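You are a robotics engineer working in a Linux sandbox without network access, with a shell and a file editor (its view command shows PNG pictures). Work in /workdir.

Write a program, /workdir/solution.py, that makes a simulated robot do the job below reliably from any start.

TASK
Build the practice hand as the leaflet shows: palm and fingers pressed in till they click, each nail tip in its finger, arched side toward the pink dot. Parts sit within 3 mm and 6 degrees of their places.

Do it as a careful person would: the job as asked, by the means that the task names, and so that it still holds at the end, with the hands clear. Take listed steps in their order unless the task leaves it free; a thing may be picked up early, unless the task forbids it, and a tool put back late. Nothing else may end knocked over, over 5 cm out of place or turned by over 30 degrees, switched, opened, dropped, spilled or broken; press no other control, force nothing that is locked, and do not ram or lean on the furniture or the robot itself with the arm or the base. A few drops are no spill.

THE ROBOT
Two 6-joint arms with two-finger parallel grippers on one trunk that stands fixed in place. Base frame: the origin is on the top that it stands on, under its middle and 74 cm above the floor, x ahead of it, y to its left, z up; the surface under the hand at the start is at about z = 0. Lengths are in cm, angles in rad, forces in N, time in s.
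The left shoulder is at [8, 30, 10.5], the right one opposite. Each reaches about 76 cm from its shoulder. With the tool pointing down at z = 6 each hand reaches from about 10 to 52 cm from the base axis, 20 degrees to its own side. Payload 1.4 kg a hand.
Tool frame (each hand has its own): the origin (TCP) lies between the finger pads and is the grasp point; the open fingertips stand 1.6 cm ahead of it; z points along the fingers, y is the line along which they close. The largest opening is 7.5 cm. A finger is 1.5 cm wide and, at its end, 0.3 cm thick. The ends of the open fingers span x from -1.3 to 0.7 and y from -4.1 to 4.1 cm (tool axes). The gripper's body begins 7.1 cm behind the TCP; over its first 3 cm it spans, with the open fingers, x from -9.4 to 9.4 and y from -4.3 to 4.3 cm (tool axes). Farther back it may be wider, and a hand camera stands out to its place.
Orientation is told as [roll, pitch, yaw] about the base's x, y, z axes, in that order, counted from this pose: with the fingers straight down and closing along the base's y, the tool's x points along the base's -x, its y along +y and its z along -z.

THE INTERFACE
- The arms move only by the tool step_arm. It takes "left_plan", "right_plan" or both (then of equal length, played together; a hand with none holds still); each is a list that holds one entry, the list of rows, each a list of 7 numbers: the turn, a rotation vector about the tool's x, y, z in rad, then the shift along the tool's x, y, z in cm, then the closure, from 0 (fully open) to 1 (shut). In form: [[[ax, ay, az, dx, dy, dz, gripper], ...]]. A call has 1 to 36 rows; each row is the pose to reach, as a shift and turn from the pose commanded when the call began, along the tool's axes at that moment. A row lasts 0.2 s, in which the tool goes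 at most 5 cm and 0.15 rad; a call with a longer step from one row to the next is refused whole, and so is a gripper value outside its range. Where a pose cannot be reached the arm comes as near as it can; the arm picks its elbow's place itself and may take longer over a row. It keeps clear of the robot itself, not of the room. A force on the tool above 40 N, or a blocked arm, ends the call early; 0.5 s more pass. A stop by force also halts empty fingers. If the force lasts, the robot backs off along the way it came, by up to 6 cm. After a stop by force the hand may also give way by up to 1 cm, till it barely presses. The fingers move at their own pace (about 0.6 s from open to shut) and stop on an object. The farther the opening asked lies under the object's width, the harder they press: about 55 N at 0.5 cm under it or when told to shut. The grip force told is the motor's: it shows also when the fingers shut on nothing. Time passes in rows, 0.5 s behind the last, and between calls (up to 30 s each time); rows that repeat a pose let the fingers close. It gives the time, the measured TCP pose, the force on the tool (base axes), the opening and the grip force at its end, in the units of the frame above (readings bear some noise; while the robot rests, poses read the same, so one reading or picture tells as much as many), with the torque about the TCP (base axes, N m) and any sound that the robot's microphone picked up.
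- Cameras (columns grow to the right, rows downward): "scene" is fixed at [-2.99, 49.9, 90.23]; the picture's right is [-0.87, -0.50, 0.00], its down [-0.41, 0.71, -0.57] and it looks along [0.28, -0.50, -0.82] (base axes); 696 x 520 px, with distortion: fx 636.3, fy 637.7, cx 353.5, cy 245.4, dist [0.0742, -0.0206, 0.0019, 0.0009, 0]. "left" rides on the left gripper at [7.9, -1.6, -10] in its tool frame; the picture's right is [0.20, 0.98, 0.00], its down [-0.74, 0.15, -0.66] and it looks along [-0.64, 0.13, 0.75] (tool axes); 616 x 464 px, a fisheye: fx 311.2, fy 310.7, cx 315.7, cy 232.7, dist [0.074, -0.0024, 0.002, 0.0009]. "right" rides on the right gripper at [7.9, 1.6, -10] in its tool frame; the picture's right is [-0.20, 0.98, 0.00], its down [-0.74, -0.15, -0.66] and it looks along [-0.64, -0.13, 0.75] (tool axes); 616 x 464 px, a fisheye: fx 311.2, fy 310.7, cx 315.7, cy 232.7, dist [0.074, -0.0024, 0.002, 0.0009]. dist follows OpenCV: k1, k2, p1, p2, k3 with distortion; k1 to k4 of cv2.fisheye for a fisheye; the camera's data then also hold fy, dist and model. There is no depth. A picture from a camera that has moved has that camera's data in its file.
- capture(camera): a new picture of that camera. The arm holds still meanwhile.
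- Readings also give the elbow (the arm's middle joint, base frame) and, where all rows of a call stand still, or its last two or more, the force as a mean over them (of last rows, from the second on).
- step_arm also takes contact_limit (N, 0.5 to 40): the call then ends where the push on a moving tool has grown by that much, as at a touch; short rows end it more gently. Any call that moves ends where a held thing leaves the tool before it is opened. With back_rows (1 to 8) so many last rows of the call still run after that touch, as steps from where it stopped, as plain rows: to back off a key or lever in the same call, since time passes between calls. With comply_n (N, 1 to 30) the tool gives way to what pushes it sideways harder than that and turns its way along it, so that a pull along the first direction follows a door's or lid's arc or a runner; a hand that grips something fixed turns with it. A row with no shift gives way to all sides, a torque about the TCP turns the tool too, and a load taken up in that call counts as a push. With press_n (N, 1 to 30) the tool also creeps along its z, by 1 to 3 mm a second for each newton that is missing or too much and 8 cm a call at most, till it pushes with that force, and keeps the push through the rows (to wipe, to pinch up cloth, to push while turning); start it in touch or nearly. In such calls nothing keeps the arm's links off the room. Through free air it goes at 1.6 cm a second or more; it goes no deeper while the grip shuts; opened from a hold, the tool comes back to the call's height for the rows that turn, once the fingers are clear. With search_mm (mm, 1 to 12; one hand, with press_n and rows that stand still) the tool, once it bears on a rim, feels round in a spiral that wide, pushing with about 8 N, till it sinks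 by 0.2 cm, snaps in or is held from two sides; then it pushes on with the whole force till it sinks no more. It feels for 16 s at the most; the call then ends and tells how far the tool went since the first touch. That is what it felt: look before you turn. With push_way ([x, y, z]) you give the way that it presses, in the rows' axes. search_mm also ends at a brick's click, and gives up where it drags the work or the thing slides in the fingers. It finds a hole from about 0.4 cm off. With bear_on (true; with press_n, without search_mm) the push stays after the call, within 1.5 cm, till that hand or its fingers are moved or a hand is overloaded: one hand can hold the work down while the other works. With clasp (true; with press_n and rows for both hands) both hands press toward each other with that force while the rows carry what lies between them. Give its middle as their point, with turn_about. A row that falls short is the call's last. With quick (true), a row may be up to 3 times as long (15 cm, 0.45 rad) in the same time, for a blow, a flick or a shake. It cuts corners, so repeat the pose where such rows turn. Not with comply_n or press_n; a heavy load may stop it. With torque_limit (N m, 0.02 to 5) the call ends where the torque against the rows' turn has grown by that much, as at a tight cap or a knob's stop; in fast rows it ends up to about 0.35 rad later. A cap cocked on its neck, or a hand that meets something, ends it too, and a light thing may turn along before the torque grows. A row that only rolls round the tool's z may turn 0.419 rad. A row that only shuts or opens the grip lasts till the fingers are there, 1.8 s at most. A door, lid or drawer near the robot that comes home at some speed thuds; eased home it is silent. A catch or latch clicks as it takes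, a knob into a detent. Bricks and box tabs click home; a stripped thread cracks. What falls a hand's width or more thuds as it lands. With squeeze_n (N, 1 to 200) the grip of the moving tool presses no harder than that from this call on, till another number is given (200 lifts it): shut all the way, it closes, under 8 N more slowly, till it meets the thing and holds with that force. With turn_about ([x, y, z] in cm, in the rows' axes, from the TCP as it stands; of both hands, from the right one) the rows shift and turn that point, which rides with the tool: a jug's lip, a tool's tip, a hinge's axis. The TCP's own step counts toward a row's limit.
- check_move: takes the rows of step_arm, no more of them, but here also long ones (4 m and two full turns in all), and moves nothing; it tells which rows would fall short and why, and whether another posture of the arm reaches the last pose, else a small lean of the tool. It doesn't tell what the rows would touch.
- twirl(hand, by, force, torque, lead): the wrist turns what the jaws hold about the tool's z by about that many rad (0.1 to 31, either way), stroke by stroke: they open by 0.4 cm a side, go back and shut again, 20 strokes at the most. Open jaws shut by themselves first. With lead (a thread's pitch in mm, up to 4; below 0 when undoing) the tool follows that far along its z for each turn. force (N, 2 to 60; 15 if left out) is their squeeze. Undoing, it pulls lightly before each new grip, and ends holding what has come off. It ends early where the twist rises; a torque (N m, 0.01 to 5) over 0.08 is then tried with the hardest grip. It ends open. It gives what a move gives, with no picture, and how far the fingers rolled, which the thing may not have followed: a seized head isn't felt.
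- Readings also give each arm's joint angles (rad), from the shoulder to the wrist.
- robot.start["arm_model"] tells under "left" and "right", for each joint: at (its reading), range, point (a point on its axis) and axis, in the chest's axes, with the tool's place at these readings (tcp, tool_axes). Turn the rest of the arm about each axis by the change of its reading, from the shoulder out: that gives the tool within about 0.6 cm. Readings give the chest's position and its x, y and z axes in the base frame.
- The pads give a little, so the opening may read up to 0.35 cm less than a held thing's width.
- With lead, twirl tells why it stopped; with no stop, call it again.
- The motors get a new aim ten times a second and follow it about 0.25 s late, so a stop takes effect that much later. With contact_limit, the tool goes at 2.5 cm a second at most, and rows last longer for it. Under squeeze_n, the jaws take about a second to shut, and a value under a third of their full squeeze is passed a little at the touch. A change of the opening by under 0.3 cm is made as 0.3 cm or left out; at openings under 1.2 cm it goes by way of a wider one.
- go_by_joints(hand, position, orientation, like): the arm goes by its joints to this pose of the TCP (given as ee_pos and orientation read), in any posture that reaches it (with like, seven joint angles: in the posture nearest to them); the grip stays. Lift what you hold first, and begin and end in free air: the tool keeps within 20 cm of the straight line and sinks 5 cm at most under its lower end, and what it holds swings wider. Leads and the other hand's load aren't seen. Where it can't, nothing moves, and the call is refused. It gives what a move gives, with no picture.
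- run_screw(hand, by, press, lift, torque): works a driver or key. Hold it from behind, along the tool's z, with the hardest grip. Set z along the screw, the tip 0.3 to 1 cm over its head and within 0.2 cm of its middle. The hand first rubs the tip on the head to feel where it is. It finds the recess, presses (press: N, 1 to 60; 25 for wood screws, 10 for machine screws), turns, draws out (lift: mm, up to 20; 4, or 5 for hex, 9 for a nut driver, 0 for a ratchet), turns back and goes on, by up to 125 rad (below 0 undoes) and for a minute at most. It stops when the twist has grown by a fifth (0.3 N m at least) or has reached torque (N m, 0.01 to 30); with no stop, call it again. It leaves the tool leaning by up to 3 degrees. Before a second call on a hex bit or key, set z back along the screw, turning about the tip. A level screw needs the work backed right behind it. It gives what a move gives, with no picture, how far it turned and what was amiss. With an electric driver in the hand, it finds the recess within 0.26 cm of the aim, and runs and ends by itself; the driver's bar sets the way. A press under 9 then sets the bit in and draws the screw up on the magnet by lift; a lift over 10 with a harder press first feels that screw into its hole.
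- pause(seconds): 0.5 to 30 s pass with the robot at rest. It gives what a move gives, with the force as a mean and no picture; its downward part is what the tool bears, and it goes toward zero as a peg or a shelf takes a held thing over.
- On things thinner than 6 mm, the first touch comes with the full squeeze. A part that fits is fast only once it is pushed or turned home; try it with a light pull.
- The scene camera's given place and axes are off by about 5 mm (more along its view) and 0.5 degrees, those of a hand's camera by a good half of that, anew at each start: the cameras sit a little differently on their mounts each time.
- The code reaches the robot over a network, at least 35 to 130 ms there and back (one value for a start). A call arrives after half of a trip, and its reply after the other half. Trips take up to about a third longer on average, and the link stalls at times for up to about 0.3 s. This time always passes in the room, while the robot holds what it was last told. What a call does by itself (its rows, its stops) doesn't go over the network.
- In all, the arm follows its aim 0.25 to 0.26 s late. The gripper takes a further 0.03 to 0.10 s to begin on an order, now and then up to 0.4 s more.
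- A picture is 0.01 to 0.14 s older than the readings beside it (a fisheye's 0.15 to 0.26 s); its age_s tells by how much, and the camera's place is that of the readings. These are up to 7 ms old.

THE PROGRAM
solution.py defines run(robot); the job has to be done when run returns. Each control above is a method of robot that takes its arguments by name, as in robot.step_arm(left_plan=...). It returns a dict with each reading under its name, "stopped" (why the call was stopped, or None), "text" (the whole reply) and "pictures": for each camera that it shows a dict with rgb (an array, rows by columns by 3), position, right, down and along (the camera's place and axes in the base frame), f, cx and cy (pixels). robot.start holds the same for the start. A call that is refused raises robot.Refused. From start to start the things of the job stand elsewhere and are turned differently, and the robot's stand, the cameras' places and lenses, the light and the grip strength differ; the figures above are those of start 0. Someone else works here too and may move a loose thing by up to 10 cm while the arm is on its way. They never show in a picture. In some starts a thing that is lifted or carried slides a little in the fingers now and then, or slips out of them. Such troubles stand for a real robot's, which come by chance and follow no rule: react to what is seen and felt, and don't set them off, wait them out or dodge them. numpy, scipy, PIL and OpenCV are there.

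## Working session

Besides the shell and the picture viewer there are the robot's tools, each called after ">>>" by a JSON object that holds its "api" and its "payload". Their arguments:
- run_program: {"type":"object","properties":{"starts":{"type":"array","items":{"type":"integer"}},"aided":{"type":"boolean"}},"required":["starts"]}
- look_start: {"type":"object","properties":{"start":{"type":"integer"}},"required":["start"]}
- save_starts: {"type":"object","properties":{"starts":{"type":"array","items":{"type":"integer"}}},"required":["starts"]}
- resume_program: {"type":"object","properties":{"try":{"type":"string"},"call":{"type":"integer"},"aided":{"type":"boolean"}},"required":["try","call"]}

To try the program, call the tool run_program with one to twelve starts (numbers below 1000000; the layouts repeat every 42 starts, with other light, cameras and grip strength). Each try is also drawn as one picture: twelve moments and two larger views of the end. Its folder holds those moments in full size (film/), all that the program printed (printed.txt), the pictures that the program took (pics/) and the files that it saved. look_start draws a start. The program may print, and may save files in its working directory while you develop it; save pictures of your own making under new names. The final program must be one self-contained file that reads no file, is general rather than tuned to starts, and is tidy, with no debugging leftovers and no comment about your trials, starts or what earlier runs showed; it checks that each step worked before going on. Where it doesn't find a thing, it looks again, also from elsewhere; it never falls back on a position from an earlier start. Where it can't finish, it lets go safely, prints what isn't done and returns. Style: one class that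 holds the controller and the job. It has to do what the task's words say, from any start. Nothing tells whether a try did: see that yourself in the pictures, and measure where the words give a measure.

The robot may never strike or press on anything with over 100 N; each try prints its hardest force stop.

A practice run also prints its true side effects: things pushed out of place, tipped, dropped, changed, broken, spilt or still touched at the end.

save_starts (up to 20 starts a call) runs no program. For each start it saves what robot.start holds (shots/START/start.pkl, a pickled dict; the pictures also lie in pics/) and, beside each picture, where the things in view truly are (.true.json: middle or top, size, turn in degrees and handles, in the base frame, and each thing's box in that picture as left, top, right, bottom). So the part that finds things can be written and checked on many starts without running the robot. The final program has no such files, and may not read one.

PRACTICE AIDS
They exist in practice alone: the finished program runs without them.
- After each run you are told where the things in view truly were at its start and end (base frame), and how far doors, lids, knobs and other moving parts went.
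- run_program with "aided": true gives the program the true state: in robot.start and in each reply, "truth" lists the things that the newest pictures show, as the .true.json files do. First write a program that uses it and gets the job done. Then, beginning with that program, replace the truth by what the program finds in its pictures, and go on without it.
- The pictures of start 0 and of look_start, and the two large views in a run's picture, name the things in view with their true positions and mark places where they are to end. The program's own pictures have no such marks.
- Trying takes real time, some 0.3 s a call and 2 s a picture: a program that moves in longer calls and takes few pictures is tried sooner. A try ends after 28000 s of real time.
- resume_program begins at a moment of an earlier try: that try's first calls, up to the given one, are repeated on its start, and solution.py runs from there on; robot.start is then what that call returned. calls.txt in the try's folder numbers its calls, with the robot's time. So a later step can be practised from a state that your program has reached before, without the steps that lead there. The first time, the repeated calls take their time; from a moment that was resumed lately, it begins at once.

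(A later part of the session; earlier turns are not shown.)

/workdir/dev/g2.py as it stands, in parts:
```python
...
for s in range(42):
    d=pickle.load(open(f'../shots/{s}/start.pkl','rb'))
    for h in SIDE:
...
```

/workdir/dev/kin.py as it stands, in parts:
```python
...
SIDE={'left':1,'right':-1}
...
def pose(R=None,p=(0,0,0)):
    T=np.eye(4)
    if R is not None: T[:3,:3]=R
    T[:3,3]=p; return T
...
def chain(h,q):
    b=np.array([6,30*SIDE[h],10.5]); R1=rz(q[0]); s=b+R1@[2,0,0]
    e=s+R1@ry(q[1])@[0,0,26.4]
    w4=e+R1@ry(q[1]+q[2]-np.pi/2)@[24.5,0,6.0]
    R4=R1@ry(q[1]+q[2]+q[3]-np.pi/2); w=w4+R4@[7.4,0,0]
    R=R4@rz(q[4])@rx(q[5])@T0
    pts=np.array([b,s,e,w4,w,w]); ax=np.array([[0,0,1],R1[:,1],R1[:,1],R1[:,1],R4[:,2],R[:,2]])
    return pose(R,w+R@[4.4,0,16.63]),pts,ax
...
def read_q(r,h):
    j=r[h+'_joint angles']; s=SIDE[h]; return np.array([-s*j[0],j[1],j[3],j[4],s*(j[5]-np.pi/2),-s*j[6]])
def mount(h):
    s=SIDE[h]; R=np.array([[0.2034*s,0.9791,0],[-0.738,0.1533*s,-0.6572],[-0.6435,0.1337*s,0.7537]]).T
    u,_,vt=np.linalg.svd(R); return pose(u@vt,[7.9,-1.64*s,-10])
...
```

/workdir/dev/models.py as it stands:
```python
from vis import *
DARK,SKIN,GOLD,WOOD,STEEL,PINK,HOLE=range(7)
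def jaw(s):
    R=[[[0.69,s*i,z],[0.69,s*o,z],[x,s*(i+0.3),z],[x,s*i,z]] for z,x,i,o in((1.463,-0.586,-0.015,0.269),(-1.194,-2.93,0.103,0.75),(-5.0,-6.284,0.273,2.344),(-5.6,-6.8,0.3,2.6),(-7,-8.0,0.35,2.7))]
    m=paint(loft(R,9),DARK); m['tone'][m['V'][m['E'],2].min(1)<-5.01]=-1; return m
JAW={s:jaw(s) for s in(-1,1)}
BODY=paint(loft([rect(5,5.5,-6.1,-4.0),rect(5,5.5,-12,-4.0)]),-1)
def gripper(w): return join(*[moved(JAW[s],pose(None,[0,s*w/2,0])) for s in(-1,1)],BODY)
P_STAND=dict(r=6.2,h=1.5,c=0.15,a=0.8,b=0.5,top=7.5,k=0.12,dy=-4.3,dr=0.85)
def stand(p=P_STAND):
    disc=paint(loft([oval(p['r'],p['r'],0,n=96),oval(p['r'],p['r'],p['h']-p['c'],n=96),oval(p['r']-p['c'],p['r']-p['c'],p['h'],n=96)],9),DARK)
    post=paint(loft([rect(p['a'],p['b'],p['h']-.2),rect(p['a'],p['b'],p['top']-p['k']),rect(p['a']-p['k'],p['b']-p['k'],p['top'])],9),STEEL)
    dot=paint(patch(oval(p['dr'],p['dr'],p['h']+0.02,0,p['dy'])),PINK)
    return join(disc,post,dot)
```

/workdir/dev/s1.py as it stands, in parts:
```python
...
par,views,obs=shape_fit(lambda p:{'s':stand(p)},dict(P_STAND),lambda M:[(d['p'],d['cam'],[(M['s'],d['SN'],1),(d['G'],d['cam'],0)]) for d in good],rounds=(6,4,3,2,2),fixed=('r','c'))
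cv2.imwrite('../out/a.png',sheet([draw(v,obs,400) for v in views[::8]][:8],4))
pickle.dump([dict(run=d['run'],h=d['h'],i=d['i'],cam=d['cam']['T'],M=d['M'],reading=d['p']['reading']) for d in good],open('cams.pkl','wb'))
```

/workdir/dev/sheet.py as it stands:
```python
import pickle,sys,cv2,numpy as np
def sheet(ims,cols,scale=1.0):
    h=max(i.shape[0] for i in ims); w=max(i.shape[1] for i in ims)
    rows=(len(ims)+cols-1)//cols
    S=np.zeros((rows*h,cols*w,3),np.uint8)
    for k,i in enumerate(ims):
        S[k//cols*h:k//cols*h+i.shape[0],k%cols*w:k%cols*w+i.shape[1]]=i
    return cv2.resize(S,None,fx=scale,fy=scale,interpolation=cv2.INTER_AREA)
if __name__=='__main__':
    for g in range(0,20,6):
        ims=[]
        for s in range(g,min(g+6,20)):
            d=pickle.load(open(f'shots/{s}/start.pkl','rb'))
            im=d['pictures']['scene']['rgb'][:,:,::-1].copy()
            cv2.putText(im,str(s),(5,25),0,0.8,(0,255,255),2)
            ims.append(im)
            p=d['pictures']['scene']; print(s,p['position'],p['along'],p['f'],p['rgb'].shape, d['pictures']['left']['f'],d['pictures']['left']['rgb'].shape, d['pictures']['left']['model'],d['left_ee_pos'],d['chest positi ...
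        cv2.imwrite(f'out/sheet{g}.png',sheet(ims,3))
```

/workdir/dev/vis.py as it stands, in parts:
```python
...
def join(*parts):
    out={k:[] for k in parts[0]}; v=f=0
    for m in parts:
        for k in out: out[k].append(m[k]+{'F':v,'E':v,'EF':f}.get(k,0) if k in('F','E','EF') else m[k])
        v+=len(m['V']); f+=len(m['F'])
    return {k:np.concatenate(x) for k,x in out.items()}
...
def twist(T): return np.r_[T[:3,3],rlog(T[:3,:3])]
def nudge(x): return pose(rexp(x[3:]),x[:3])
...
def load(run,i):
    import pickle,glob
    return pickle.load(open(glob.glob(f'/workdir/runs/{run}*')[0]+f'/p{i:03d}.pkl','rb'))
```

View /workdir/out/a.png

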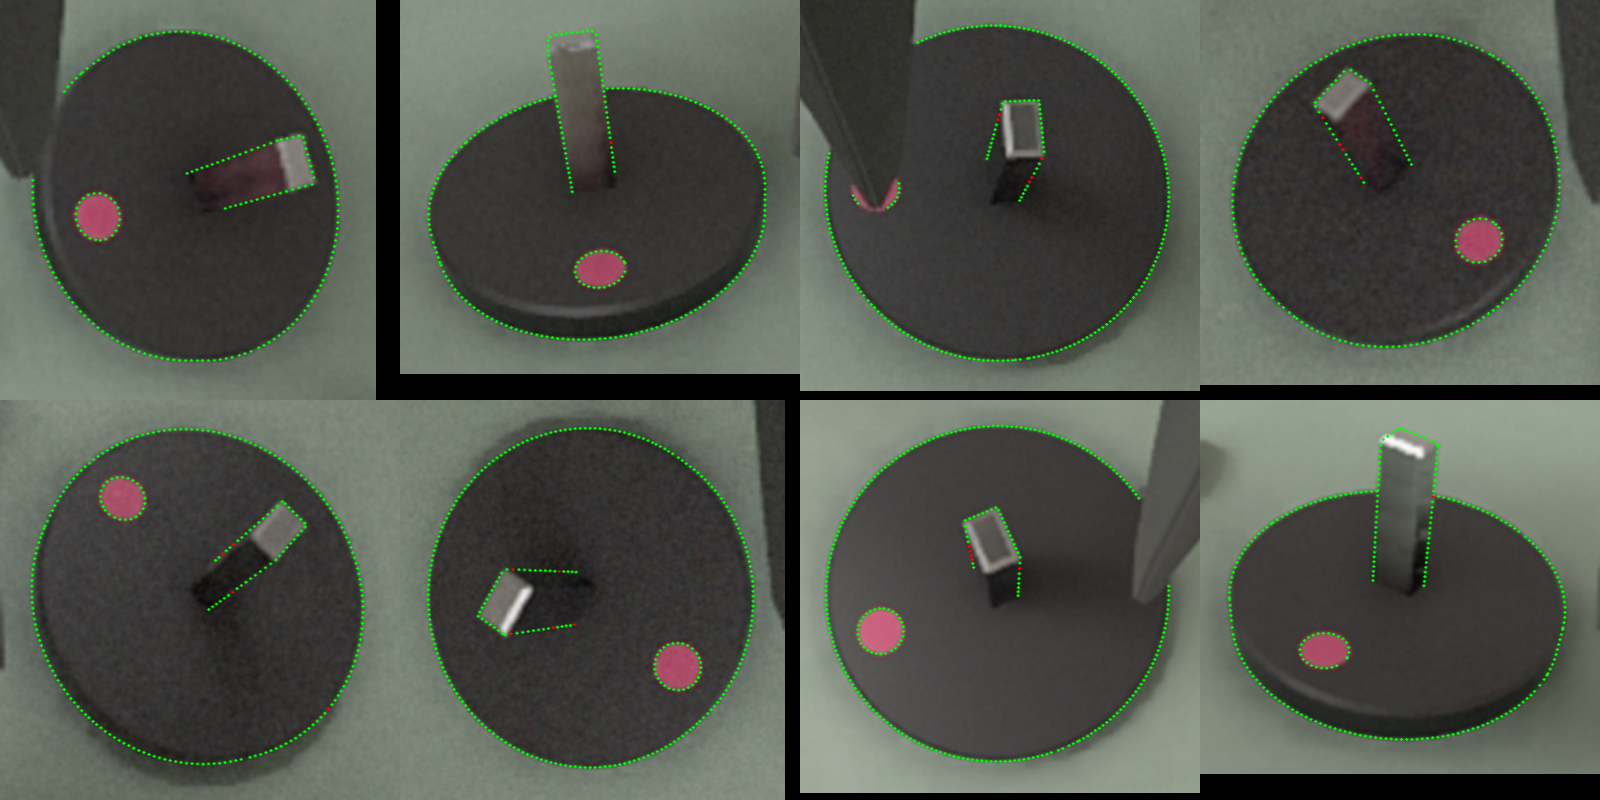

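```bash
cd /workdir/dev; cat > e1.py <<'E'
from models import *
import pickle
from scipy.optimize import least_squares
np.set_printoptions(precision=1,suppress=True,linewidth=200)
D=pickle.load(open('cams.pkl','rb'))
def grav(h,q):
    T,p,a=chain(h,q); z=T[:3,2]
    coms=[(1,(p[1]+p[2])/2,1.3),(2,(p[2]+p[3])/2,0.9),(3,p[4],0.45),(4,p[4]+3*z,0.35),(5,p[4]+9*z+0.3*T[:3,0],0.6)]
    return np.array([sum(np.cross(c-p[j],[0,0,-9.81*m])@a[j]/100 for k,c,m in coms if k>=j) for j in range(6)])
for run in('008_start4','008_start29'):
  for h in SIDE:
    d=[x for x in D if x['run']==run and x['h']==h]; Q=np.array([read_q(x['reading'],h) for x in d]); G=np.array([grav(h,q) for q in Q]); E=np.array([x['reading']['cmd'][h] for x in d])-Q
    dq=np.array([ik(h,x['cam']@inv(x['M']))-q for x,q in zip(d,Q)])
    print(run,h,'mean',dq.mean(0)*1000,'sd',dq.std(0)*1000)
    if run=='008_start4' and h=='left':
        for a,b,c,e in zip(Q,dq,G,E): print(' '.join(f'{x:5.2f}' for x in a),'|',' '.join(f'{x:5.0f}' for x in b*1000),'|',' '.join(f'{x:5.2f}' for x in c),'|',' '.join(f'{x:4.0f}' for x in e*1000))
    def res(x,mode):
        out=[]
        for k,y in enumerate(d):
            q=Q[k]+x[:6]
            if mode>0: q=q+x[12:18]*G[k]
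            if mode>1: q=q+x[18:24]*np.tanh(G[k]/0.03)
            if mode>2: q=q+x[24:30]*np.sign(E[k])
            C=fk(h,q)@y['M']@nudge(x[6:12]); S=pose(None,[36,5,4]); e=twist(inv(S)@C@inv(y['cam'])@S); out.append(e*[1,1,1,5,5,5])
        return np.r_[np.ravel(out),x[6:12]*[.3,.3,.3,10,10,10],x[12:]*0.5]
    for mode in range(4):
        r=least_squares(res,np.zeros(30),args=(mode,)); e=r.fun[:len(d)*6].reshape(-1,6)
        print(mode,'res mm',e[:,:3].std(0)*10,'mrad',e[:,3:].std(0)*200,'off',r.x[:6]*1000,'c',r.x[12:18]*1000,'b',r.x[18:24]*1000,'dir',r.x[24:]*1000)
E
python3 e1.py
```

```text
008_start4 left mean [-32.8 -19.3  15.3 -26.2  23.   25.1] sd [15.5 36.  46.5 37.8 15.2 19.8]
-0.59 -0.36  2.05  0.83 -0.28 -1.67 |   -43   -43    23   -33    43    26 |  0.00  2.79  5.49  0.95  0.16  0.01 |    6    3   20  -21  -16   -3
-0.79 -0.61  2.45  0.39  0.06 -1.85 |   -64   -37    15   -15    67    33 |  0.00  1.48  5.88  1.30 -0.01  0.01 |   -1  -12   17  -17    7   -2
-0.75  0.36  1.39  1.42  0.05 -0.11 |   -34   -29    35   -49    20    24 |  0.00  7.19  4.50 -0.07 -0.03 -0.00 |    3   17  -19   12   -6    3
-0.60 -0.01  1.64  1.20 -0.29 -1.30 |   -42   -35    29   -43    34    25 |  0.00  4.93  5.00  0.49  0.19  0.01 |    5  -14   13  -16  -11  -13
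-0.47  0.45  1.28  1.44 -0.40 -1.48 |   -26   -43    54   -65    22    31 |  0.00  7.85  4.53 -0.04  0.26  0.00 |    4    6  -10   13  -15   -7
-0.73  0.27  1.52  1.37  0.11  1.31 |   -29   -29    34   -44    13    26 |  0.00  6.57  4.55 -0.02 -0.09 -0.00 |   -5  -23   15  -13   11   16
-0.79  0.13  1.78  0.87  0.10  1.93 |   -27   -22    23   -35    22    24 |  0.00  6.16  5.14  0.58 -0.07 -0.01 |   -3  -18   12  -14    3   11
-0.60 -0.08  1.87  1.04  0.04  1.42 |   -35   -38    28   -36    21    34 |  0.00  4.46  5.07  0.49 -0.04 -0.01 |    3   -9    8    9   -3  -12
-1.02  0.20  1.51  1.38  0.35 -0.81 |   -42    -7     9   -20    23     8 |  0.00  6.14  4.64  0.09 -0.20 -0.00 |   -6   17  -16    8   14  -12
-0.17 -0.13  2.14  0.69 -0.83 -1.57 |    -9   -48    37   -39     7    50 |  0.00  4.11  5.09  0.60  0.43  0.01 |    6  -16   11   -8  -16   -6
-0.41  0.03  1.95  0.85 -0.50 -1.47 |   -18   -43    38   -45    21    37 |  0.00  5.20  5.00  0.48  0.30  0.01 |   -7    9  -14   14   15    7
-0.40  0.24  1.38  1.35 -0.61 -1.07 |     8   124  -186   116   -18    61 |  0.00  6.59  4.75  0.26  0.37  0.01 |   -2   16  -13    6  -17    3
-1.03  0.34  1.40  1.36  0.24 -1.45 |   -39    -3     5   -25    21    11 |  0.00  7.16  4.63  0.07 -0.13  0.00 |   -1   14  -17   13   10  -10
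-0.67  0.11  1.62  1.19  0.16  1.92 |   -30   -30    28   -37    12    33 |  0.00  5.78  4.92  0.36 -0.11 -0.00 |    3  -19   13  -12   -6    8
-0.81  0.12  1.72  1.04  0.24  1.87 |   -28   -24    25   -31    16    28 |  0.00  5.93  5.01  0.44 -0.16 -0.00 |    3   10   10   -9   10   -4
-0.55  0.14  1.48  1.43 -0.39 -0.52 |   -34   -37    34   -51    23    26 |  0.00  5.66  4.62  0.13  0.25  0.01 |    6   -6  -13    6  -15  -13
-0.51  0.19  1.69  0.95 -0.31 -1.85 |   -29   -36    36   -44    27    39 |  0.00  6.50  5.08  0.51  0.20  0.00 |    6   15   11  -13    7   -9
-0.58  0.13  1.63  1.14 -0.33 -1.39 |   -28   -32    34   -47    28    27 |  0.00  5.97  4.95  0.37  0.22  0.01 |   -4   -4  -30   21  -14   13
-0.95  0.47  1.21  1.39  0.21 -1.77 |   -35    -7    12   -29    22    16 |  0.00  8.11  4.66  0.12 -0.12  0.00 |   -0   19  -26   19   11  -10
-1.15 -0.15  2.10  1.02  0.68  0.95 |   -54    -0     3     3    30    -6 |  0.00  3.61  4.79  0.25 -0.40 -0.01 |   -3  -15   16  -19   18   14
-1.37 -0.18  2.14  0.94  0.96  1.20 |   -61    28   -17    42    39   -41 |  0.00  3.48  4.85  0.32 -0.51 -0.01 |   -4   -8    8  -17   19   16
-0.53  0.28  1.50  1.37 -0.19  0.43 |   -24   -36    37   -50    14    40 |  0.00  6.65  4.54 -0.03  0.11  0.00 |    7   13  -13    8  -16   -7
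0 res mm [1.1 0.8 1.8] mrad [ 4.1 20.8  5. ] off [-18.6  -2.5  11.7 -33.4   4.4  44.7] c [0. 0. 0. 0. 0. 0.] b [0. 0. 0. 0. 0. 0.] dir [0. 0. 0. 0. 0. 0.]
1 res mm [1.  0.7 1. ] mrad [ 7.2 20.1  4.9] off [-17.7 -31.1   9.3 -47.3   2.7  45.3] c [ 0.   3.3  4.4 -8.5 -8.8 62. ] b [0. 0. 0. 0. 0. 0.] dir [0. 0. 0. 0. 0. 0.]
2 res mm [0.9 0.6 0.9] mrad [ 7.1 20.5  5. ] off [-17.6 -27.7  15.6 -46.9   2.9  44.8] c [  0.    2.9   2.8  -7.2 -19.9   2.1] b [ 0.  -0.  -0.   0.6  3.6 19.5] dir [0. 0. 0. 0. 0. 0.]
3 res mm [0.8 0.6 0.9] mrad [ 7.2 21.2  4.9] off [-18.  -31.1   5.4 -46.5   3.7  44.7] c [  0.    3.4   4.9  -7.7 -14.6   1.9] b [ 0.  -0.  -0.   0.5  4.4 21.3] dir [-1.  -0.9 -0.3 -0.3  1.2  2.2]
008_start4 right mean [  9.2  -7.5   9.3 -10.5  -8.4 -40.7] sd [4.7 6.3 8.1 7.6 7.4 4.2]
0 res mm [0.8 0.8 0.6] mrad [4.  2.6 4.3] off [  0.2  -3.1  12.3 -14.9   7.2 -48.7] c [0. 0. 0. 0. 0. 0.] b [0. 0. 0. 0. 0. 0.] dir [0. 0. 0. 0. 0. 0.]
1 res mm [0.7 0.8 0.5] mrad [4.5 3.3 4.2] off [  0.1 -14.   29.7 -18.    7.  -49. ] c [ 0.   0.7 -3.2 10.6 12.1 27.7] b [0. 0. 0. 0. 0. 0.] dir [0. 0. 0. 0. 0. 0.]
2 res mm [0.7 0.7 0.5] mrad [4.6 3.3 3.9] off [  0.5 -14.2  31.6 -18.8   6.3 -46.8] c [ 0.   0.7 -3.3  9.5 16.4  0.8] b [ 0.  -0.   0.   0.6 -2.   7.2] dir [0. 0. 0. 0. 0. 0.]
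3 res mm [0.4 0.3 0.4] mrad [4.6 4.1 2.3] off [  0.2 -10.5  18.2 -16.1   9.1 -48.9] c [-0.   0.8 -1.4  5.7 23.5  0.5] b [ 0.  -0.   0.   0.8 -1.4  8.1] dir [-2.3 -0.9 -0.9 -1.1  0.5 -0.7]
008_start29 left mean [  6.5  27.2 -28.   42.6  32.3  10. ] sd [ 9.1  9.6 16.8 16.5  8.2 11.1]
0 res mm [1.3 1.5 1.7] mrad [4.5 7.1 4.5] off [ 5.5  1.6 -3.5 29.9 32.1  2.4] c [0. 0. 0. 0. 0. 0.] b [0. 0. 0. 0. 0. 0.] dir [0. 0. 0. 0. 0. 0.]
1 res mm [0.9 1.2 0.7] mrad [7.1 6.4 4.4] off [  5.5  32.2 -14.5  44.5  32.7   3. ] c [  0.   -2.9  -2.4  12.5  -2.  -59.5] b [0. 0. 0. 0. 0. 0.] dir [0. 0. 0. 0. 0. 0.]
2 res mm [0.8 1.  0.8] mrad [7.4 6.  4.7] off [  5.   33.4 -22.1  43.1  33.8   4. ] c [ -0.   -3.1  -0.7   5.8 -13.    0.1] b [-0.   0.  -0.   3.9  3.1 -4.9] dir [0. 0. 0. 0. 0. 0.]
3 res mm [0.5 0.5 0.6] mrad [7.1 6.2 5.1] off [  4.3  31.9 -35.8  46.9  34.2   3.3] c [ 0.  -2.5  1.4  1.9 -4.8 -0.7] b [  0.    0.   -0.    3.9   2.8 -16.9] dir [-2.9 -1.2  0.2 -1.6 -0.4 -4. ]
008_start29 right mean [ 21.5 -13.3  13.8 -13.3 -31.9  -6.7] sd [ 5.6  7.3 10.1  9.3  7.1  5.8]
0 res mm [0.8 0.6 0.8] mrad [4.  2.9 4.3] off [  9.4   2.4   3.7  -9.7 -11.5 -17.8] c [0. 0. 0. 0. 0. 0.] b [0. 0. 0. 0. 0. 0.] dir [0. 0. 0. 0. 0. 0.]
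1 res mm [0.8 0.6 0.5] mrad [4.8 3.7 4.1] off [  9.2 -18.8  20.9 -15.2 -11.3 -17.1] c [ 0.   1.5 -2.2  9.9 16.  56.8] b [0. 0. 0. 0. 0. 0.] dir [0. 0. 0. 0. 0. 0.]
2 res mm [0.8 0.6 0.5] mrad [5.  3.9 3. ] off [  9.6 -18.5  23.4 -15.7 -11.7 -13.1] c [ 0.   1.4 -2.6  9.9 19.7  2.3] b [ 0.  -0.  -0.   0.4 -1.2 18.5] dir [0. 0. 0. 0. 0. 0.]
3 res mm [0.6 0.6 0.5] mrad [5.  4.8 3.5] off [ 10.  -16.2  19.9 -14.  -11.3 -13.3] c [-0.   1.4 -2.2  8.  18.9  2.7] b [-0.   0.   0.  -0.1 -0.8 26.2] dir [-1.6 -0.2 -0.1 -0.3 -0.9  1.9]
```

```bash
cd /workdir/dev; cat > e2.py <<'E'
exec(open('e1.py').read().split('for run in')[0])
for run in('008_start4','008_start29'):
  for h in SIDE:
    d=[x for x in D if x['run']==run and x['h']==h]; Q=np.array([read_q(x['reading'],h) for x in d]); G=np.array([grav(h,q) for q in Q]); E=np.array([x['reading']['cmd'][h] for x in d])-Q
    def res(x,mode):
        out=[]
        for k,y in enumerate(d):
            q=Q[k]+x[:6]+x[12:18]*G[k]+x[18:24]*np.sign(E[k])
            B=pose(None,[6,30*SIDE[h],10]); C=B@nudge(x[24:30]*(mode>0))@inv(B)@fk(h,q)@mount(h)@nudge(x[6:12]); S=pose(None,[36,5,4]); e=twist(inv(S)@C@inv(y['cam'])@S); out.append(e*[1,1,1,12,12,12])
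        return np.r_[np.ravel(out),x[6:12]*[.1,.1,.1,5,5,5],x[12:18]*[10,10,10,3,3,3],x[18:24]*5,x[24:30]*[.05,.05,.05,1,1,1],x[:6]*.5]
    print(run,h,'jaw-mount',twist(inv(mount(h))@d[0]['M'])*[10,10,10,1e3,1e3,1e3])
    for mode in range(2):
        r=least_squares(res,np.zeros(30),args=(mode,),loss='soft_l1',f_scale=0.1); e=r.fun[:len(d)*6].reshape(-1,6); mad=lambda e:np.median(abs(e),0)*1.48
        print(' ',mode,'res',mad(e[:,:3])*10,mad(e[:,3:])*83,'off',r.x[:6]*1000,'mount',r.x[6:12]*[10,10,10,1e3,1e3,1e3],'\n      c',r.x[12:18]*1000,'dir',r.x[18:24]*1000,'base',r.x[24:]*[10,10,10,1e3,1e3,1e3])
E
python3 e2.py
```

```text
008_start4 left jaw-mount [-0.9 -1.8  2.6 -3.7  1.   4.5]
  0 res [1.  0.7 0.8] [ 7.5 11.9  5.8] off [-23.  -41.   26.9 -57.6  11.6  39.4] mount [-1.6  1.  -2.7 -8.3  0.7  2.2] 
      c [ 0.   3.5  3.  -5.1  0.1  1.4] dir [-1.5 -0.5 -0.6 -0.6  0.7 -1.2] base [0. 0. 0. 0. 0. 0.]
  1 res [0.6 0.7 0.5] [3.9 3.  4. ] off [  1.4  11.8  -4.6 -51.3   1.6  59.1] mount [-1.4 -1.6  1.4 -6.2  3.7  5. ] 
      c [ 0.   1.6  4.2 -0.8 14.   1.2] dir [-1.6 -0.9 -0.4 -0.7  0.1 -1.1] base [-10.   -2.4   2.   -6.4 -27.5   0.4]
008_start4 right jaw-mount [-0.7 -1.1  0.7 -1.1  4.4 -1.2]
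  0 res [0.4 0.5 0.6] [4.7 4.1 3. ] off [  3.3  -7.8  18.  -17.6   3.8 -50.7] mount [-0.1 -2.  -1.2 -9.1  2.8  1.7] 
      c [ 0.   0.8 -1.   2.4  7.3  3. ] dir [-2.1 -1.6 -2.  -2.   0.4 -1.7] base [0. 0. 0. 0. 0. 0.]
  1 res [0.3 0.4 0.2] [3.6 2.6 2.6] off [ -4.2   9.6  16.8 -12.9  12.3 -53.9] mount [ 0.1 -1.  -1.6 -5.8  1.   0.1] 
      c [-0.   1.  -1.3  3.1 17.   1.4] dir [-2.7 -1.4 -1.4 -1.3 -0.1 -1.5] base [ -1.2   2.5  -2.5   7.9 -23.9  -1.1]
008_start29 left jaw-mount [ 1.3 -0.4  2.4 -2.1  0.4  8.4]
  0 res [0.6 0.9 0.6] [5.7 3.5 4.6] off [  4.7  34.7 -44.   52.7  32.7  11.2] mount [ 0.1 -3.   4.9 -5.3  8.   6.9] 
      c [ 0.  -2.   2.   4.1 -0.6 -0.6] dir [-3.  -1.   0.8 -0.5 -0.6 -1.4] base [0. 0. 0. 0. 0. 0.]
  1 res [0.5 0.5 0.3] [3.3 3.5 4.3] off [-7.3 -7.1 -2.4 54.7 33.2 -0.7] mount [ 0.4  0.   0.4 -5.4  4.9  4. ] 
      c [-0.   1.4 -0.4  4.4  6.7  0.4] dir [-2.4 -1.   0.6 -0.5 -0.6 -1. ] base [10.7 -2.2 -5.9 -3.8 -6.7 -1.8]
008_start29 right jaw-mount [ 2.  -1.4  3.   0.8  2.7 -4. ]
  0 res [0.6 0.7 0.5] [6.7 5.5 4.2] off [ 14.7 -16.2  21.5 -19.5 -19.4 -18.4] mount [ 2.4 -2.   0.8 -8.   2.  -0.1] 
      c [ 0.   1.4 -1.2  1.4 -1.7  4.8] dir [-1.5 -1.1 -1.4 -1.7 -0.7 -1.8] base [0. 0. 0. 0. 0. 0.]
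  1 res [0.4 0.5 0.6] [4.8 1.8 2.6] off [  3.9  11.2  -2.5  -7.   -8.3 -20. ] mount [ 2.6 -1.   0.8 -3.4  0.3 -1.7] 
      c [ 0.   0.6 -1.   2.9  1.9  2.7] dir [-1.8 -0.   0.4 -0.1 -0.9 -1.7] base [ -3.4   0.   -3.8  -1.7 -21.3   1. ]
```

```bash
cd /workdir/dev
cat > a1.py <<'E'
import sys,pickle
from kin import *
L=pickle.load(open(sys.argv[1]+'/log.pkl','rb'))
for i,r in enumerate(L):
    if i<5 or i>42: continue
    s=f"c{(r['cmd']['left']-L[3]['cmd']['left'])[0]*1000:4.0f} "
    for h in SIDE:
        q=read_q(r,h); s+='|'+' '.join(f'{x:3.0f}' for x in (q-L[3]['cmd'][h])*1000)
    print(s)
E
python3 a1.py ../runs/006_start10
```

```text
c   0 |  4   2 -11  17 -18   8| -5  12 -12  16 -11   9
c   4 |  4   4  -1  14 -13   8| -1  12  -2  11 -11  11
c   8 |  6   4  -1  14  -7   8|  4  12  -0  11 -11  11
c  12 |  8   4   4  14  -2  10|  4  12   2  11  -0  11
c  16 | 10   4   4  14   3  10| 13  12   2  11  -0  11
c  20 | 13   6  10  14   7  12| 13  12  16  12   7  14
c  24 | 18  12  13  16  10  14| 22  12  19  12  12  16
c  28 | 24  14  22  19  14  17| 23  14  19  14  14  16
c  32 | 25  14  27  19  17  26| 29  17  23  18  21  20
c  36 | 31  19  29  24  19  26| 32  21  31  19  23  28
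c  40 | 34  19  34  24  22  36| 36  26  33  23  24  28
c  36 | 34  23  34  28  22  36| 34  26  33  26  24  30
c  32 | 32  23  34  28  24  35| 32  26  33  26  24  30
c  28 | 31  23  34  28  24  35| 30  24  33  26  24  28
c  24 | 27  23  32  28  22  29| 29  24  33  25  24  28
c  20 | 25  23  32  28  22  29| 27  24  33  25  24  28
c  16 | 24  23  30  28  22  24| 27  24  33  25  21  27
c  12 | 20  23  25  28  22  15| 22  24  33  23  17  25
c   8 | 17  23  25  23  20  15| 16  24  24  23  16  21
c   4 | 11  23  20  17  17  14| 11  17  24  14  12  16
c   0 | 10  14  20   9   8  10|  6  16  17  14  12  13
c  -4 |  4  12  15   7   8   1|  1  10  10   9   7   9
c  -8 | -1  11   8   5   5   1|  1   5  10   9  -4   6
c -12 | -6   9   4   3   3   0| -5   2   7  -2  -5   0
c -16 |-10   7  -1  -0  -0  -6| -8  -3   5  -5  -7  -3
c -20 |-11  -1  -4  -5  -7 -13|-13  -3  -7  -5  -7  -7
c -24 |-17  -1 -13  -9  -9 -14|-15  -5 -14  -7 -16 -12
c -20 |-15  -1 -13  -9  -9 -14|-15  -7 -14 -10 -18 -12
c -16 |-13  -1 -13  -9  -9 -14|-13  -7 -14 -10 -16 -12
c -12 |-13  -1 -11  -9  -9 -13|-10  -7 -14 -10 -16 -12
c  -8 |-10  -1 -11  -9  -9 -13|-12  -7 -14 -10 -16 -12
c  -4 |-10  -1 -11  -9  -9 -13|-10  -7 -10  -8 -16 -12
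c   0 | -6  -1 -10  -9  -7  -4| -8  -7  -9  -8 -12  -8
c   4 | -3  -1 -10  -7  -7  -4| -1  -5  -9  -5 -11  -8
c   8 |  1  -1  -3  -5  -4  -2|  1  -3   2  -3  -4  -3
c   8 |  1  -1  -3  -5  -4   0|  1  -3   2  -3  -4  -3
c   8 |  1  -1  -1  -5  -4   0|  1  -3   2  -3  -4  -3
c   8 |  3  -1  -1  -5  -4   0|  1  -3   2  -3  -2  -3
```

```bash
cd /workdir/dev; cp kin.py kin_old.py; cat > p10_geometry.py <<'E'
from types import SimpleNamespace

import cv2
import numpy as np
from scipy.spatial.transform import Rotation

# ---------------------------------------------------------------- geometry
# Lengths are in cm. Poses are 4 x 4 matrices; most helpers take stacks of them.


def turn(axis, angle):
    """Rotation about the x, y or z axis (0, 1 or 2)."""
    angle = np.asarray(angle, float)
    i, j = (axis + 1) % 3, (axis + 2) % 3
    R = np.zeros(angle.shape + (3, 3))
    R[..., axis, axis] = 1
    R[..., i, i] = R[..., j, j] = np.cos(angle)
    R[..., j, i] = np.sin(angle)
    R[..., i, j] = -np.sin(angle)
    return R


def rx(angle):
    return turn(0, angle)


def ry(angle):
    return turn(1, angle)


def rz(angle):
    return turn(2, angle)


def rexp(vector):
    return Rotation.from_rotvec(vector).as_matrix()


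def rlog(R):
    return Rotation.from_matrix(R).as_rotvec()


def pose(R=None, p=(0, 0, 0)):
    R = np.eye(3) if R is None else np.asarray(R)
    p = np.asarray(p, float)
    T = np.zeros(np.broadcast_shapes(R.shape[:-2], p.shape[:-1]) + (4, 4))
    T[..., :3, :3], T[..., :3, 3], T[..., 3, 3] = R, p, 1
    return T


def shift(x, y, z):
    return pose(None, (x, y, z))


def inv(T):
    R = np.swapaxes(T[..., :3, :3], -1, -2)
    return pose(R, -(R @ T[..., :3, 3:])[..., 0])


def app(T, points):
    """Points (one, or rows of them) carried by a pose or by a stack of poses."""
    points = np.asarray(points, float)
    if points.ndim == 1:
        return T[..., :3, :3] @ points + T[..., :3, 3]
    return points @ np.swapaxes(T[..., :3, :3], -1, -2) + T[..., None, :3, 3]


def twist(T):
    return np.concatenate([T[..., :3, 3], rlog(T[..., :3, :3])], -1)


def nudge(x):
    return pose(rexp(x[..., 3:]), x[..., :3])


def adjoint(T):
    """Carries a small motion (shift, turn) from the frame T into its parent frame."""
    R = T[:3, :3]
    return np.block([[R, np.cross(T[:3, 3], R.T).T], [np.zeros((3, 3)), R]])


def norm(v):
    return np.linalg.norm(v, axis=-1)


def unit(v):
    v = np.asarray(v, float)
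    return v / (norm(v)[..., None] + 1e-12)


def wrap(angle):
    return (angle + np.pi) % (2 * np.pi) - np.pi


def grid(*axes):
    """Every combination of the given values, as one flat array for each axis."""
    return [a.ravel() for a in np.meshgrid(*axes, indexing="ij")]


# ---------------------------------------------------------------- the arms
# Joints here: base yaw, shoulder, elbow, wrist pitch, wrist yaw, wrist roll.

SIDE = {"left": 1, "right": -1}
OTHER = {"left": "right", "right": "left"}
LOW = np.array([-2.5, -1.53, 0.04, -1.53, -1.53, -2.05])
HIGH = np.array([2.5, 2.05, 3.05, 1.53, 1.53, 2.05])
STIFFNESS = np.array([80.0, 80, 80, 10, 10, 10])  # N m / rad
FLANGE = np.array([[0.0, 0, 1], [0, 1, 0], [-1, 0, 0]])
DOWN = np.diag([-1.0, 1, -1])
WRIST_TO_TCP = np.array([4.4, 0, 16.63])
FULL_OPENING = 7.5


def shoulder(hand):
    return np.array([6, 30 * SIDE[hand], 10.5])


def chain(hand, q):
    """The tool's pose, and a point and the axis of each joint."""
    q = np.moveaxis(np.asarray(q, float), -1, 0)
    R1 = rz(q[0])
    base = shoulder(hand) + 0 * R1[..., 0]
    upper = base + 2 * R1[..., 0]
    elbow = upper + 26.4 * (R1 @ ry(q[1]))[..., 2]
    pitch = elbow + R1 @ ry(q[1] + q[2] - np.pi / 2) @ [24.5, 0, 6]
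    R4 = R1 @ ry(q[1] + q[2] + q[3] - np.pi / 2)
    wrist = pitch + 7.4 * R4[..., 0]
    R = R4 @ rz(q[4]) @ rx(q[5]) @ FLANGE
    points = np.stack([base, upper, elbow, pitch, wrist, wrist], -2)
    axes = np.stack([R1[..., 2], R1[..., 1], R1[..., 1], R1[..., 1], R4[..., 2], R[..., 2]], -2)
    return pose(R, wrist + R @ WRIST_TO_TCP), points, axes


def fk(hand, q):
    return chain(hand, q)[0]


def jacobian(hand, q, point):
    """Speed of a point on the tool and the tool's spin, for each joint (6 x 6)."""
    _, points, axes = chain(hand, q)
    return np.vstack([np.cross(axes, point - points).T, axes.T])


def ik(hand, T):
    """Joint angles for a tool pose; out of reach, the elbow lies beyond its range."""
    R = T[..., :3, :3]
    w = np.moveaxis(T[..., :3, 3] - R @ WRIST_TO_TCP - shoulder(hand), -1, 0)
    yaw = np.arctan2(w[1], w[0])
    M = rz(-yaw) @ R @ FLANGE.T
    slope = np.arctan2(-M[..., 2, 0], M[..., 0, 0])
    x, z = np.hypot(w[0], w[1]) - 2 - 7.4 * np.cos(slope), w[2] + 7.4 * np.sin(slope)
    fore = np.hypot(24.5, 6)
    c = (x * x + z * z - 26.4 ** 2 - fore ** 2) / (2 * 26.4 * fore)
    bend = np.arccos(np.clip(c, -1, 1))
    q2 = np.arctan2(x, z) - np.arctan2(fore * np.sin(bend), 26.4 + fore * np.cos(bend))
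    q3 = np.where(c < 0.95, bend + np.arctan2(6, 24.5), -1.0)
    return np.stack([yaw, q2, q3, wrap(slope + np.pi / 2 - q2 - q3),
                     np.arcsin(np.clip(M[..., 1, 0], -1, 1)), np.arctan2(-M[..., 1, 2], M[..., 1, 1])], -1)


def margin(q):
    """How far the joints stay from their ends (rad)."""
    return np.minimum(q - LOW, HIGH - q).min(-1)


def weight_torque(hand, q):
    """Rough torque of the arm's own weight on each joint (N m)."""
    T, p, axes = chain(hand, q)
    z = T[..., :3, 2]
    links = [((p[..., 1, :] + p[..., 2, :]) / 2, 1.3), ((p[..., 2, :] + p[..., 3, :]) / 2, 0.9),
             (p[..., 4, :], 0.45), (p[..., 4, :] + 3 * z, 0.35), (p[..., 4, :] + 9 * z, 0.6)]
    torque = 0
    for last, (centre, mass) in enumerate(links, 1):
        moment = np.cross(centre[..., None, :] - p, [0, 0, -0.0981 * mass])
        torque = torque + (moment * axes).sum(-1) * (np.arange(6) <= last)
    return torque


def nominal_mount(hand):
    """A hand camera's pose in its tool frame."""
    s = SIDE[hand]
    axes = [[0.2034 * s, 0.9791, 0], [-0.738, 0.1533 * s, -0.6572], [-0.6435, 0.1337 * s, 0.7537]]
    return pose(rexp(rlog(np.transpose(axes))), [7.9, -1.62 * s, -10])


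# ---------------------------------------------------------------- cameras


def camera_pose(pic):
    return pose(rexp(rlog(np.transpose([pic["right"], pic["down"], pic["along"]]))), pic["position"])


def project(pic, points):
    """Pixels of points that are given in the camera's frame."""
    d, (x, y, z) = pic["dist"], np.moveaxis(np.asarray(points, float), -1, 0)
    if pic["model"] == "fisheye":
        r = np.hypot(x, y) + 1e-9
        t = np.arctan2(r, z)
        s = t * t
        k = t * (1 + s * (d[0] + s * (d[1] + s * (d[2] + s * d[3])))) / r
        u, v = x * k, y * k
    else:
        a, b = x / np.maximum(z, 0.1), y / np.maximum(z, 0.1)
        s = np.minimum(a * a + b * b, 2)
        k = 1 + s * (d[0] + s * (d[1] + s * d[4]))
        u = a * k + 2 * d[2] * a * b + d[3] * (s + 2 * a * a)
        v = b * k + 2 * d[3] * a * b + d[2] * (s + 2 * b * b)
    return np.stack([u * pic["f"] + pic["cx"], v * pic["fy"] + pic["cy"]], -1)


def rays(pic, pixels):
    """Unit rays through pixels, in the camera's frame."""
    d, (u, v) = pic["dist"], np.moveaxis(np.asarray(pixels, float), -1, 0)
    a, b = (u - pic["cx"]) / pic["f"], (v - pic["cy"]) / pic["fy"]
    if pic["model"] == "fisheye":
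        t = r = np.hypot(a, b) + 1e-12
        for _ in range(8):
            s = t * t
            t = r / (1 + s * (d[0] + s * (d[1] + s * (d[2] + s * d[3]))))
        return np.stack([a / r * np.sin(t), b / r * np.sin(t), np.cos(t)], -1)
    x, y = a, b
    for _ in range(6):
        s = x * x + y * y
        k = 1 + s * (d[0] + s * (d[1] + s * d[4]))
        x, y = ((a - 2 * d[2] * x * y - d[3] * (s + 2 * x * x)) / k,
                (b - 2 * d[3] * x * y - d[2] * (s + 2 * y * y)) / k)
    return unit(np.stack([x, y, np.ones_like(x)], -1))


def in_picture(pic, pixels, border=4):
    height, width = pic["rgb"].shape[:2]
    inside = (pixels > border).all(-1) & (pixels < [width - 1 - border, height - 1 - border]).all(-1)
    if pic["model"] == "fisheye":
        inside &= norm(pixels - [pic["cx"], pic["cy"]]) < 1.15 * pic["f"] - border
    return inside


E
cat > kin.py <<'E'
exec(open('/workdir/dev/p10_geometry.py').read())
Ro=Rotation; mount=nominal_mount; cam_pose=camera_pose
def read_pose(r,h): return pose(Ro.from_euler('xyz',r[h+'_orientation']).as_matrix()@DOWN,r[h+'_ee_pos'])
def read_q(r,h):
    j=r[h+'_joint angles']; s=SIDE[h]; return np.array([-s*j[0],j[1],j[3],j[4],s*(j[5]-np.pi/2),-s*j[6]])
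E
cat > e3.py <<'E'
from models import *
import pickle
from scipy.optimize import least_squares
np.set_printoptions(precision=1,suppress=True,linewidth=200)
D=pickle.load(open('cams.pkl','rb'))
for run in('008_start4','008_start29'):
  for h in SIDE:
    d=[x for x in D if x['run']==run and x['h']==h]; Q=np.array([read_q(x['reading'],h) for x in d]); G=weight_torque(h,Q); E=np.array([x['reading']['cmd'][h] for x in d])-Q; Cm=np.array([x['cam'] for x in d])
    def res(x,mode):
        q=Q+x[:6]+x[12:18]*G+x[18:24]*[0,np.sign(E),E*100,np.tanh(E/0.004)][mode]
        B=pose(None,shoulder(h)); C=B@nudge(x[24:30])@inv(B)@fk(h,q)@mount(h)@nudge(x[6:12]); S=pose(None,[36,5,4]); e=twist(inv(S)@C@inv(Cm)@S)*[1,1,1,12,12,12]
        return np.r_[np.ravel(e),x[6:12]*[.1,.1,.1,5,5,5],x[12:18]*[10,10,10,3,3,3],x[18:24]*5,x[24:30]*[.05,.05,.05,1,1,1],x[:6]*.5]
    for mode in range(4):
        r=least_squares(res,np.zeros(30),args=(mode,),loss='soft_l1',f_scale=0.1); e=r.fun[:len(d)*6].reshape(-1,6); mad=lambda e:np.mean(abs(e),0)*1.25
        print(run,h,mode,'res',mad(e[:,:3])*10,mad(e[:,3:])*83,'c',r.x[12:18]*1000,'dir',r.x[18:24]*1000)
L=pickle.load(open('../runs/006_start10/log.pkl','rb'))
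for r in L[39:47]: print(r['left_ee_pos'],r['left_orientation'],r['left_joint angles'])
E
python3 e3.py
```

```text
Traceback (most recent call last):
  File "/workdir/dev/e3.py", line 14, in <module>
    r=least_squares(res,np.zeros(30),args=(mode,),loss='soft_l1',f_scale=0.1); e=r.fun[:len(d)*6].reshape(-1,6); mad=lambda e:np.mean(abs(e),0)*1.25
  File "/workdir/dev/e3.py", line 11, in res
    B=pose(None,shoulder(h)); C=B@nudge(x[24:30])@inv(B)@fk(h,q)@mount(h)@nudge(x[6:12]); S=pose(None,[36,5,4]); e=twist(inv(S)@C@inv(Cm)@S)*[1,1,1,12,12,12]
                                                                                                                   ~~~~~^^^^^^^^^^^^^^^^^^^^
  File "/workdir/dev/vis.py", line 89, in twist
    def twist(T): return np.r_[T[:3,3],rlog(T[:3,:3])]
                                       ~~~~^^^^^^^^^^
  File "<string>", line 40, in rlog
  File "scipy/spatial/transform/_rotation.pyx", line 1128, in scipy.spatial.transform._rotation.Rotation.from_matrix
ValueError: Expected `matrix` to have shape (3, 3) or (N, 3, 3), got (3, 3, 4)
```

```bash
cd /workdir/dev; sed -i '/^def twist(T)/d; /^def nudge(x)/d' vis.py; python3 e3.py
```

```text
008_start4 left 0 res [0.8 0.8 0.7] [3.7 8.5 5. ] c [0.  1.5 2.2 0.6 6.7 0. ] dir [-0.  0. -0. -0. -0.  0.]
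008_start4 left 1 res [0.7 0.7 0.6] [3.4 8.4 3.9] c [-0.   1.6  4.2 -1.  13.5  0. ] dir [-1.6 -0.9 -0.4 -0.7  0.  -1.1]
008_start4 left 2 res [0.7 0.6 0.6] [3.3 8.5 3.7] c [ 0.   1.5  4.5 -0.6 12.5  0. ] dir [-4.  -0.8 -0.7 -0.6 -0.3 -0.5]
008_start4 left 3 res [0.7 0.6 0.6] [3.3 8.5 3.7] c [ 0.   1.5  4.3 -0.9 12.5 -0. ] dir [-2.6 -0.9 -0.5 -0.6 -0.2 -0.8]
008_start4 right 0 res [0.7 0.8 0.5] [3.6 2.6 3.9] c [ 0.   0.9 -3.   6.7  7.4  0. ] dir [-0.  0. -0. -0. -0.  0.]
008_start4 right 1 res [0.4 0.4 0.3] [3.3 2.5 2.1] c [ 0.   1.  -1.3  2.9 17.   0. ] dir [-2.7 -1.4 -1.4 -1.3 -0.1 -1.5]
008_start4 right 2 res [0.3 0.4 0.3] [3.4 2.7 1.9] c [-0.   0.6 -1.6  2.2 11.8 -0. ] dir [-3.4 -0.9 -1.1 -1.3  0.  -0.6]
008_start4 right 3 res [0.4 0.4 0.3] [3.3 2.6 2.1] c [ 0.   0.9 -1.6  3.2 15.   0. ] dir [-3.  -1.6 -1.7 -1.5 -0.1 -1.3]
008_start29 left 0 res [0.8 0.8 0.5] [3.3 3.6 4.7] c [ 0.   1.6 -1.2  6.7  5.3 -0. ] dir [-0.  0.  0. -0. -0.  0.]
008_start29 left 1 res [0.5 0.6 0.4] [3.1 3.  3.7] c [ 0.   1.4 -0.4  4.2  5.4  0. ] dir [-2.4 -1.   0.6 -0.5 -0.6 -1. ]
008_start29 left 2 res [0.5 0.6 0.4] [3.2 3.1 3.9] c [-0.   1.4 -0.4  4.6  4.9  0. ] dir [-6.4 -0.6  0.5 -0.3 -0.5 -0.8]
008_start29 left 3 res [0.5 0.5 0.4] [3.1 3.  3.9] c [ 0.   1.3 -0.2  4.   4.6  0. ] dir [-4.1 -1.   0.6 -0.5 -0.6 -1. ]
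008_start29 right 0 res [0.7 0.6 0.5] [4.6 2.3 3.7] c [ 0.   0.4 -1.5  3.6 -5.3  0. ] dir [ 0. -0.  0.  0.  0. -0.]
008_start29 right 1 res [0.5 0.5 0.5] [4.  2.2 2.7] c [-0.   0.6 -1.   2.9  1.6  0. ] dir [-1.8 -0.   0.4 -0.1 -0.9 -1.7]
008_start29 right 2 res [0.4 0.6 0.5] [4.4 2.2 2.8] c [-0.   0.5 -1.   3.1 -2.4 -0. ] dir [-3.3 -0.2  0.  -0.4 -0.4 -1. ]
008_start29 right 3 res [0.5 0.5 0.5] [4.3 2.2 2.7] c [-0.   0.7 -1.1  3.2 -0.5  0. ] dir [-2.4 -0.5 -0.3 -0.6 -0.7 -1.5]
[38.12, 19.86, 22.13] [0.218, -0.497, -0.105] [0.445, 0.086, 0.0, 1.382, 1.271, 1.939, 0.321]
[38.12, 19.88, 22.12] [0.218, -0.497, -0.105] [0.445, 0.086, 0.0, 1.382, 1.271, 1.939, 0.319]
[38.11, 19.89, 22.11] [0.218, -0.496, -0.105] [0.445, 0.086, 0.0, 1.384, 1.271, 1.939, 0.319]
[38.11, 19.9, 22.1] [0.218, -0.496, -0.103] [0.443, 0.086, 0.0, 1.384, 1.271, 1.939, 0.319]
[37.62, 22.48, 19.86] [0.312, -0.382, -0.122] [0.401, 0.126, 0.0, 1.422, 1.311, 1.976, 0.281]
[37.61, 22.58, 19.85] [0.318, -0.379, -0.129] [0.401, 0.126, 0.0, 1.422, 1.312, 1.977, 0.274]
[37.61, 22.58, 19.84] [0.318, -0.379, -0.129] [0.4, 0.126, 0.0, 1.422, 1.312, 1.977, 0.274]
[37.61, 22.59, 19.83] [0.318, -0.379, -0.129] [0.4, 0.126, 0.0, 1.422, 1.312, 1.977, 0.274]
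```

```bash
cd /workdir/dev
cat > t1.py <<'E'
from kin import *
import pickle
from sheet import sheet
ims=[]
for s in (1,3,6,7,12,19,43,85):
    p=pickle.load(open(f'../shots/{s}/start.pkl','rb'))['pictures']['scene']
    X,Y=np.meshgrid(np.arange(110,-40,-0.4),np.arange(110,-90,-0.4),indexing='ij')
    uv=project(p,app(inv(camera_pose(p)),np.c_[X.ravel(),Y.ravel(),0*X.ravel()])).reshape(*X.shape,2).astype(np.float32)
    im=cv2.remap(p['rgb'][:,:,::-1],uv[...,0],uv[...,1],1)
    for x in range(-20,110,20): r=int((110-x)/.4); cv2.line(im,(0,r),(500,r),(0,255,255) if x==0 else (90,90,90)); cv2.putText(im,str(x),(0,r),0,.4,(0,255,255))
    for y in range(-80,110,20): c=int((110-y)/.4); cv2.line(im,(c,0),(c,400),(0,255,255) if y==0 else (90,90,90)); cv2.putText(im,str(y),(c,10),0,.4,(0,255,255))
    cv2.putText(im,str(s),(25,45),0,.8,(0,0,255),2); ims.append(im)
cv2.imwrite('../out/a.png',sheet(ims,4))
E
python3 t1.py
```

```text
(no output)
```

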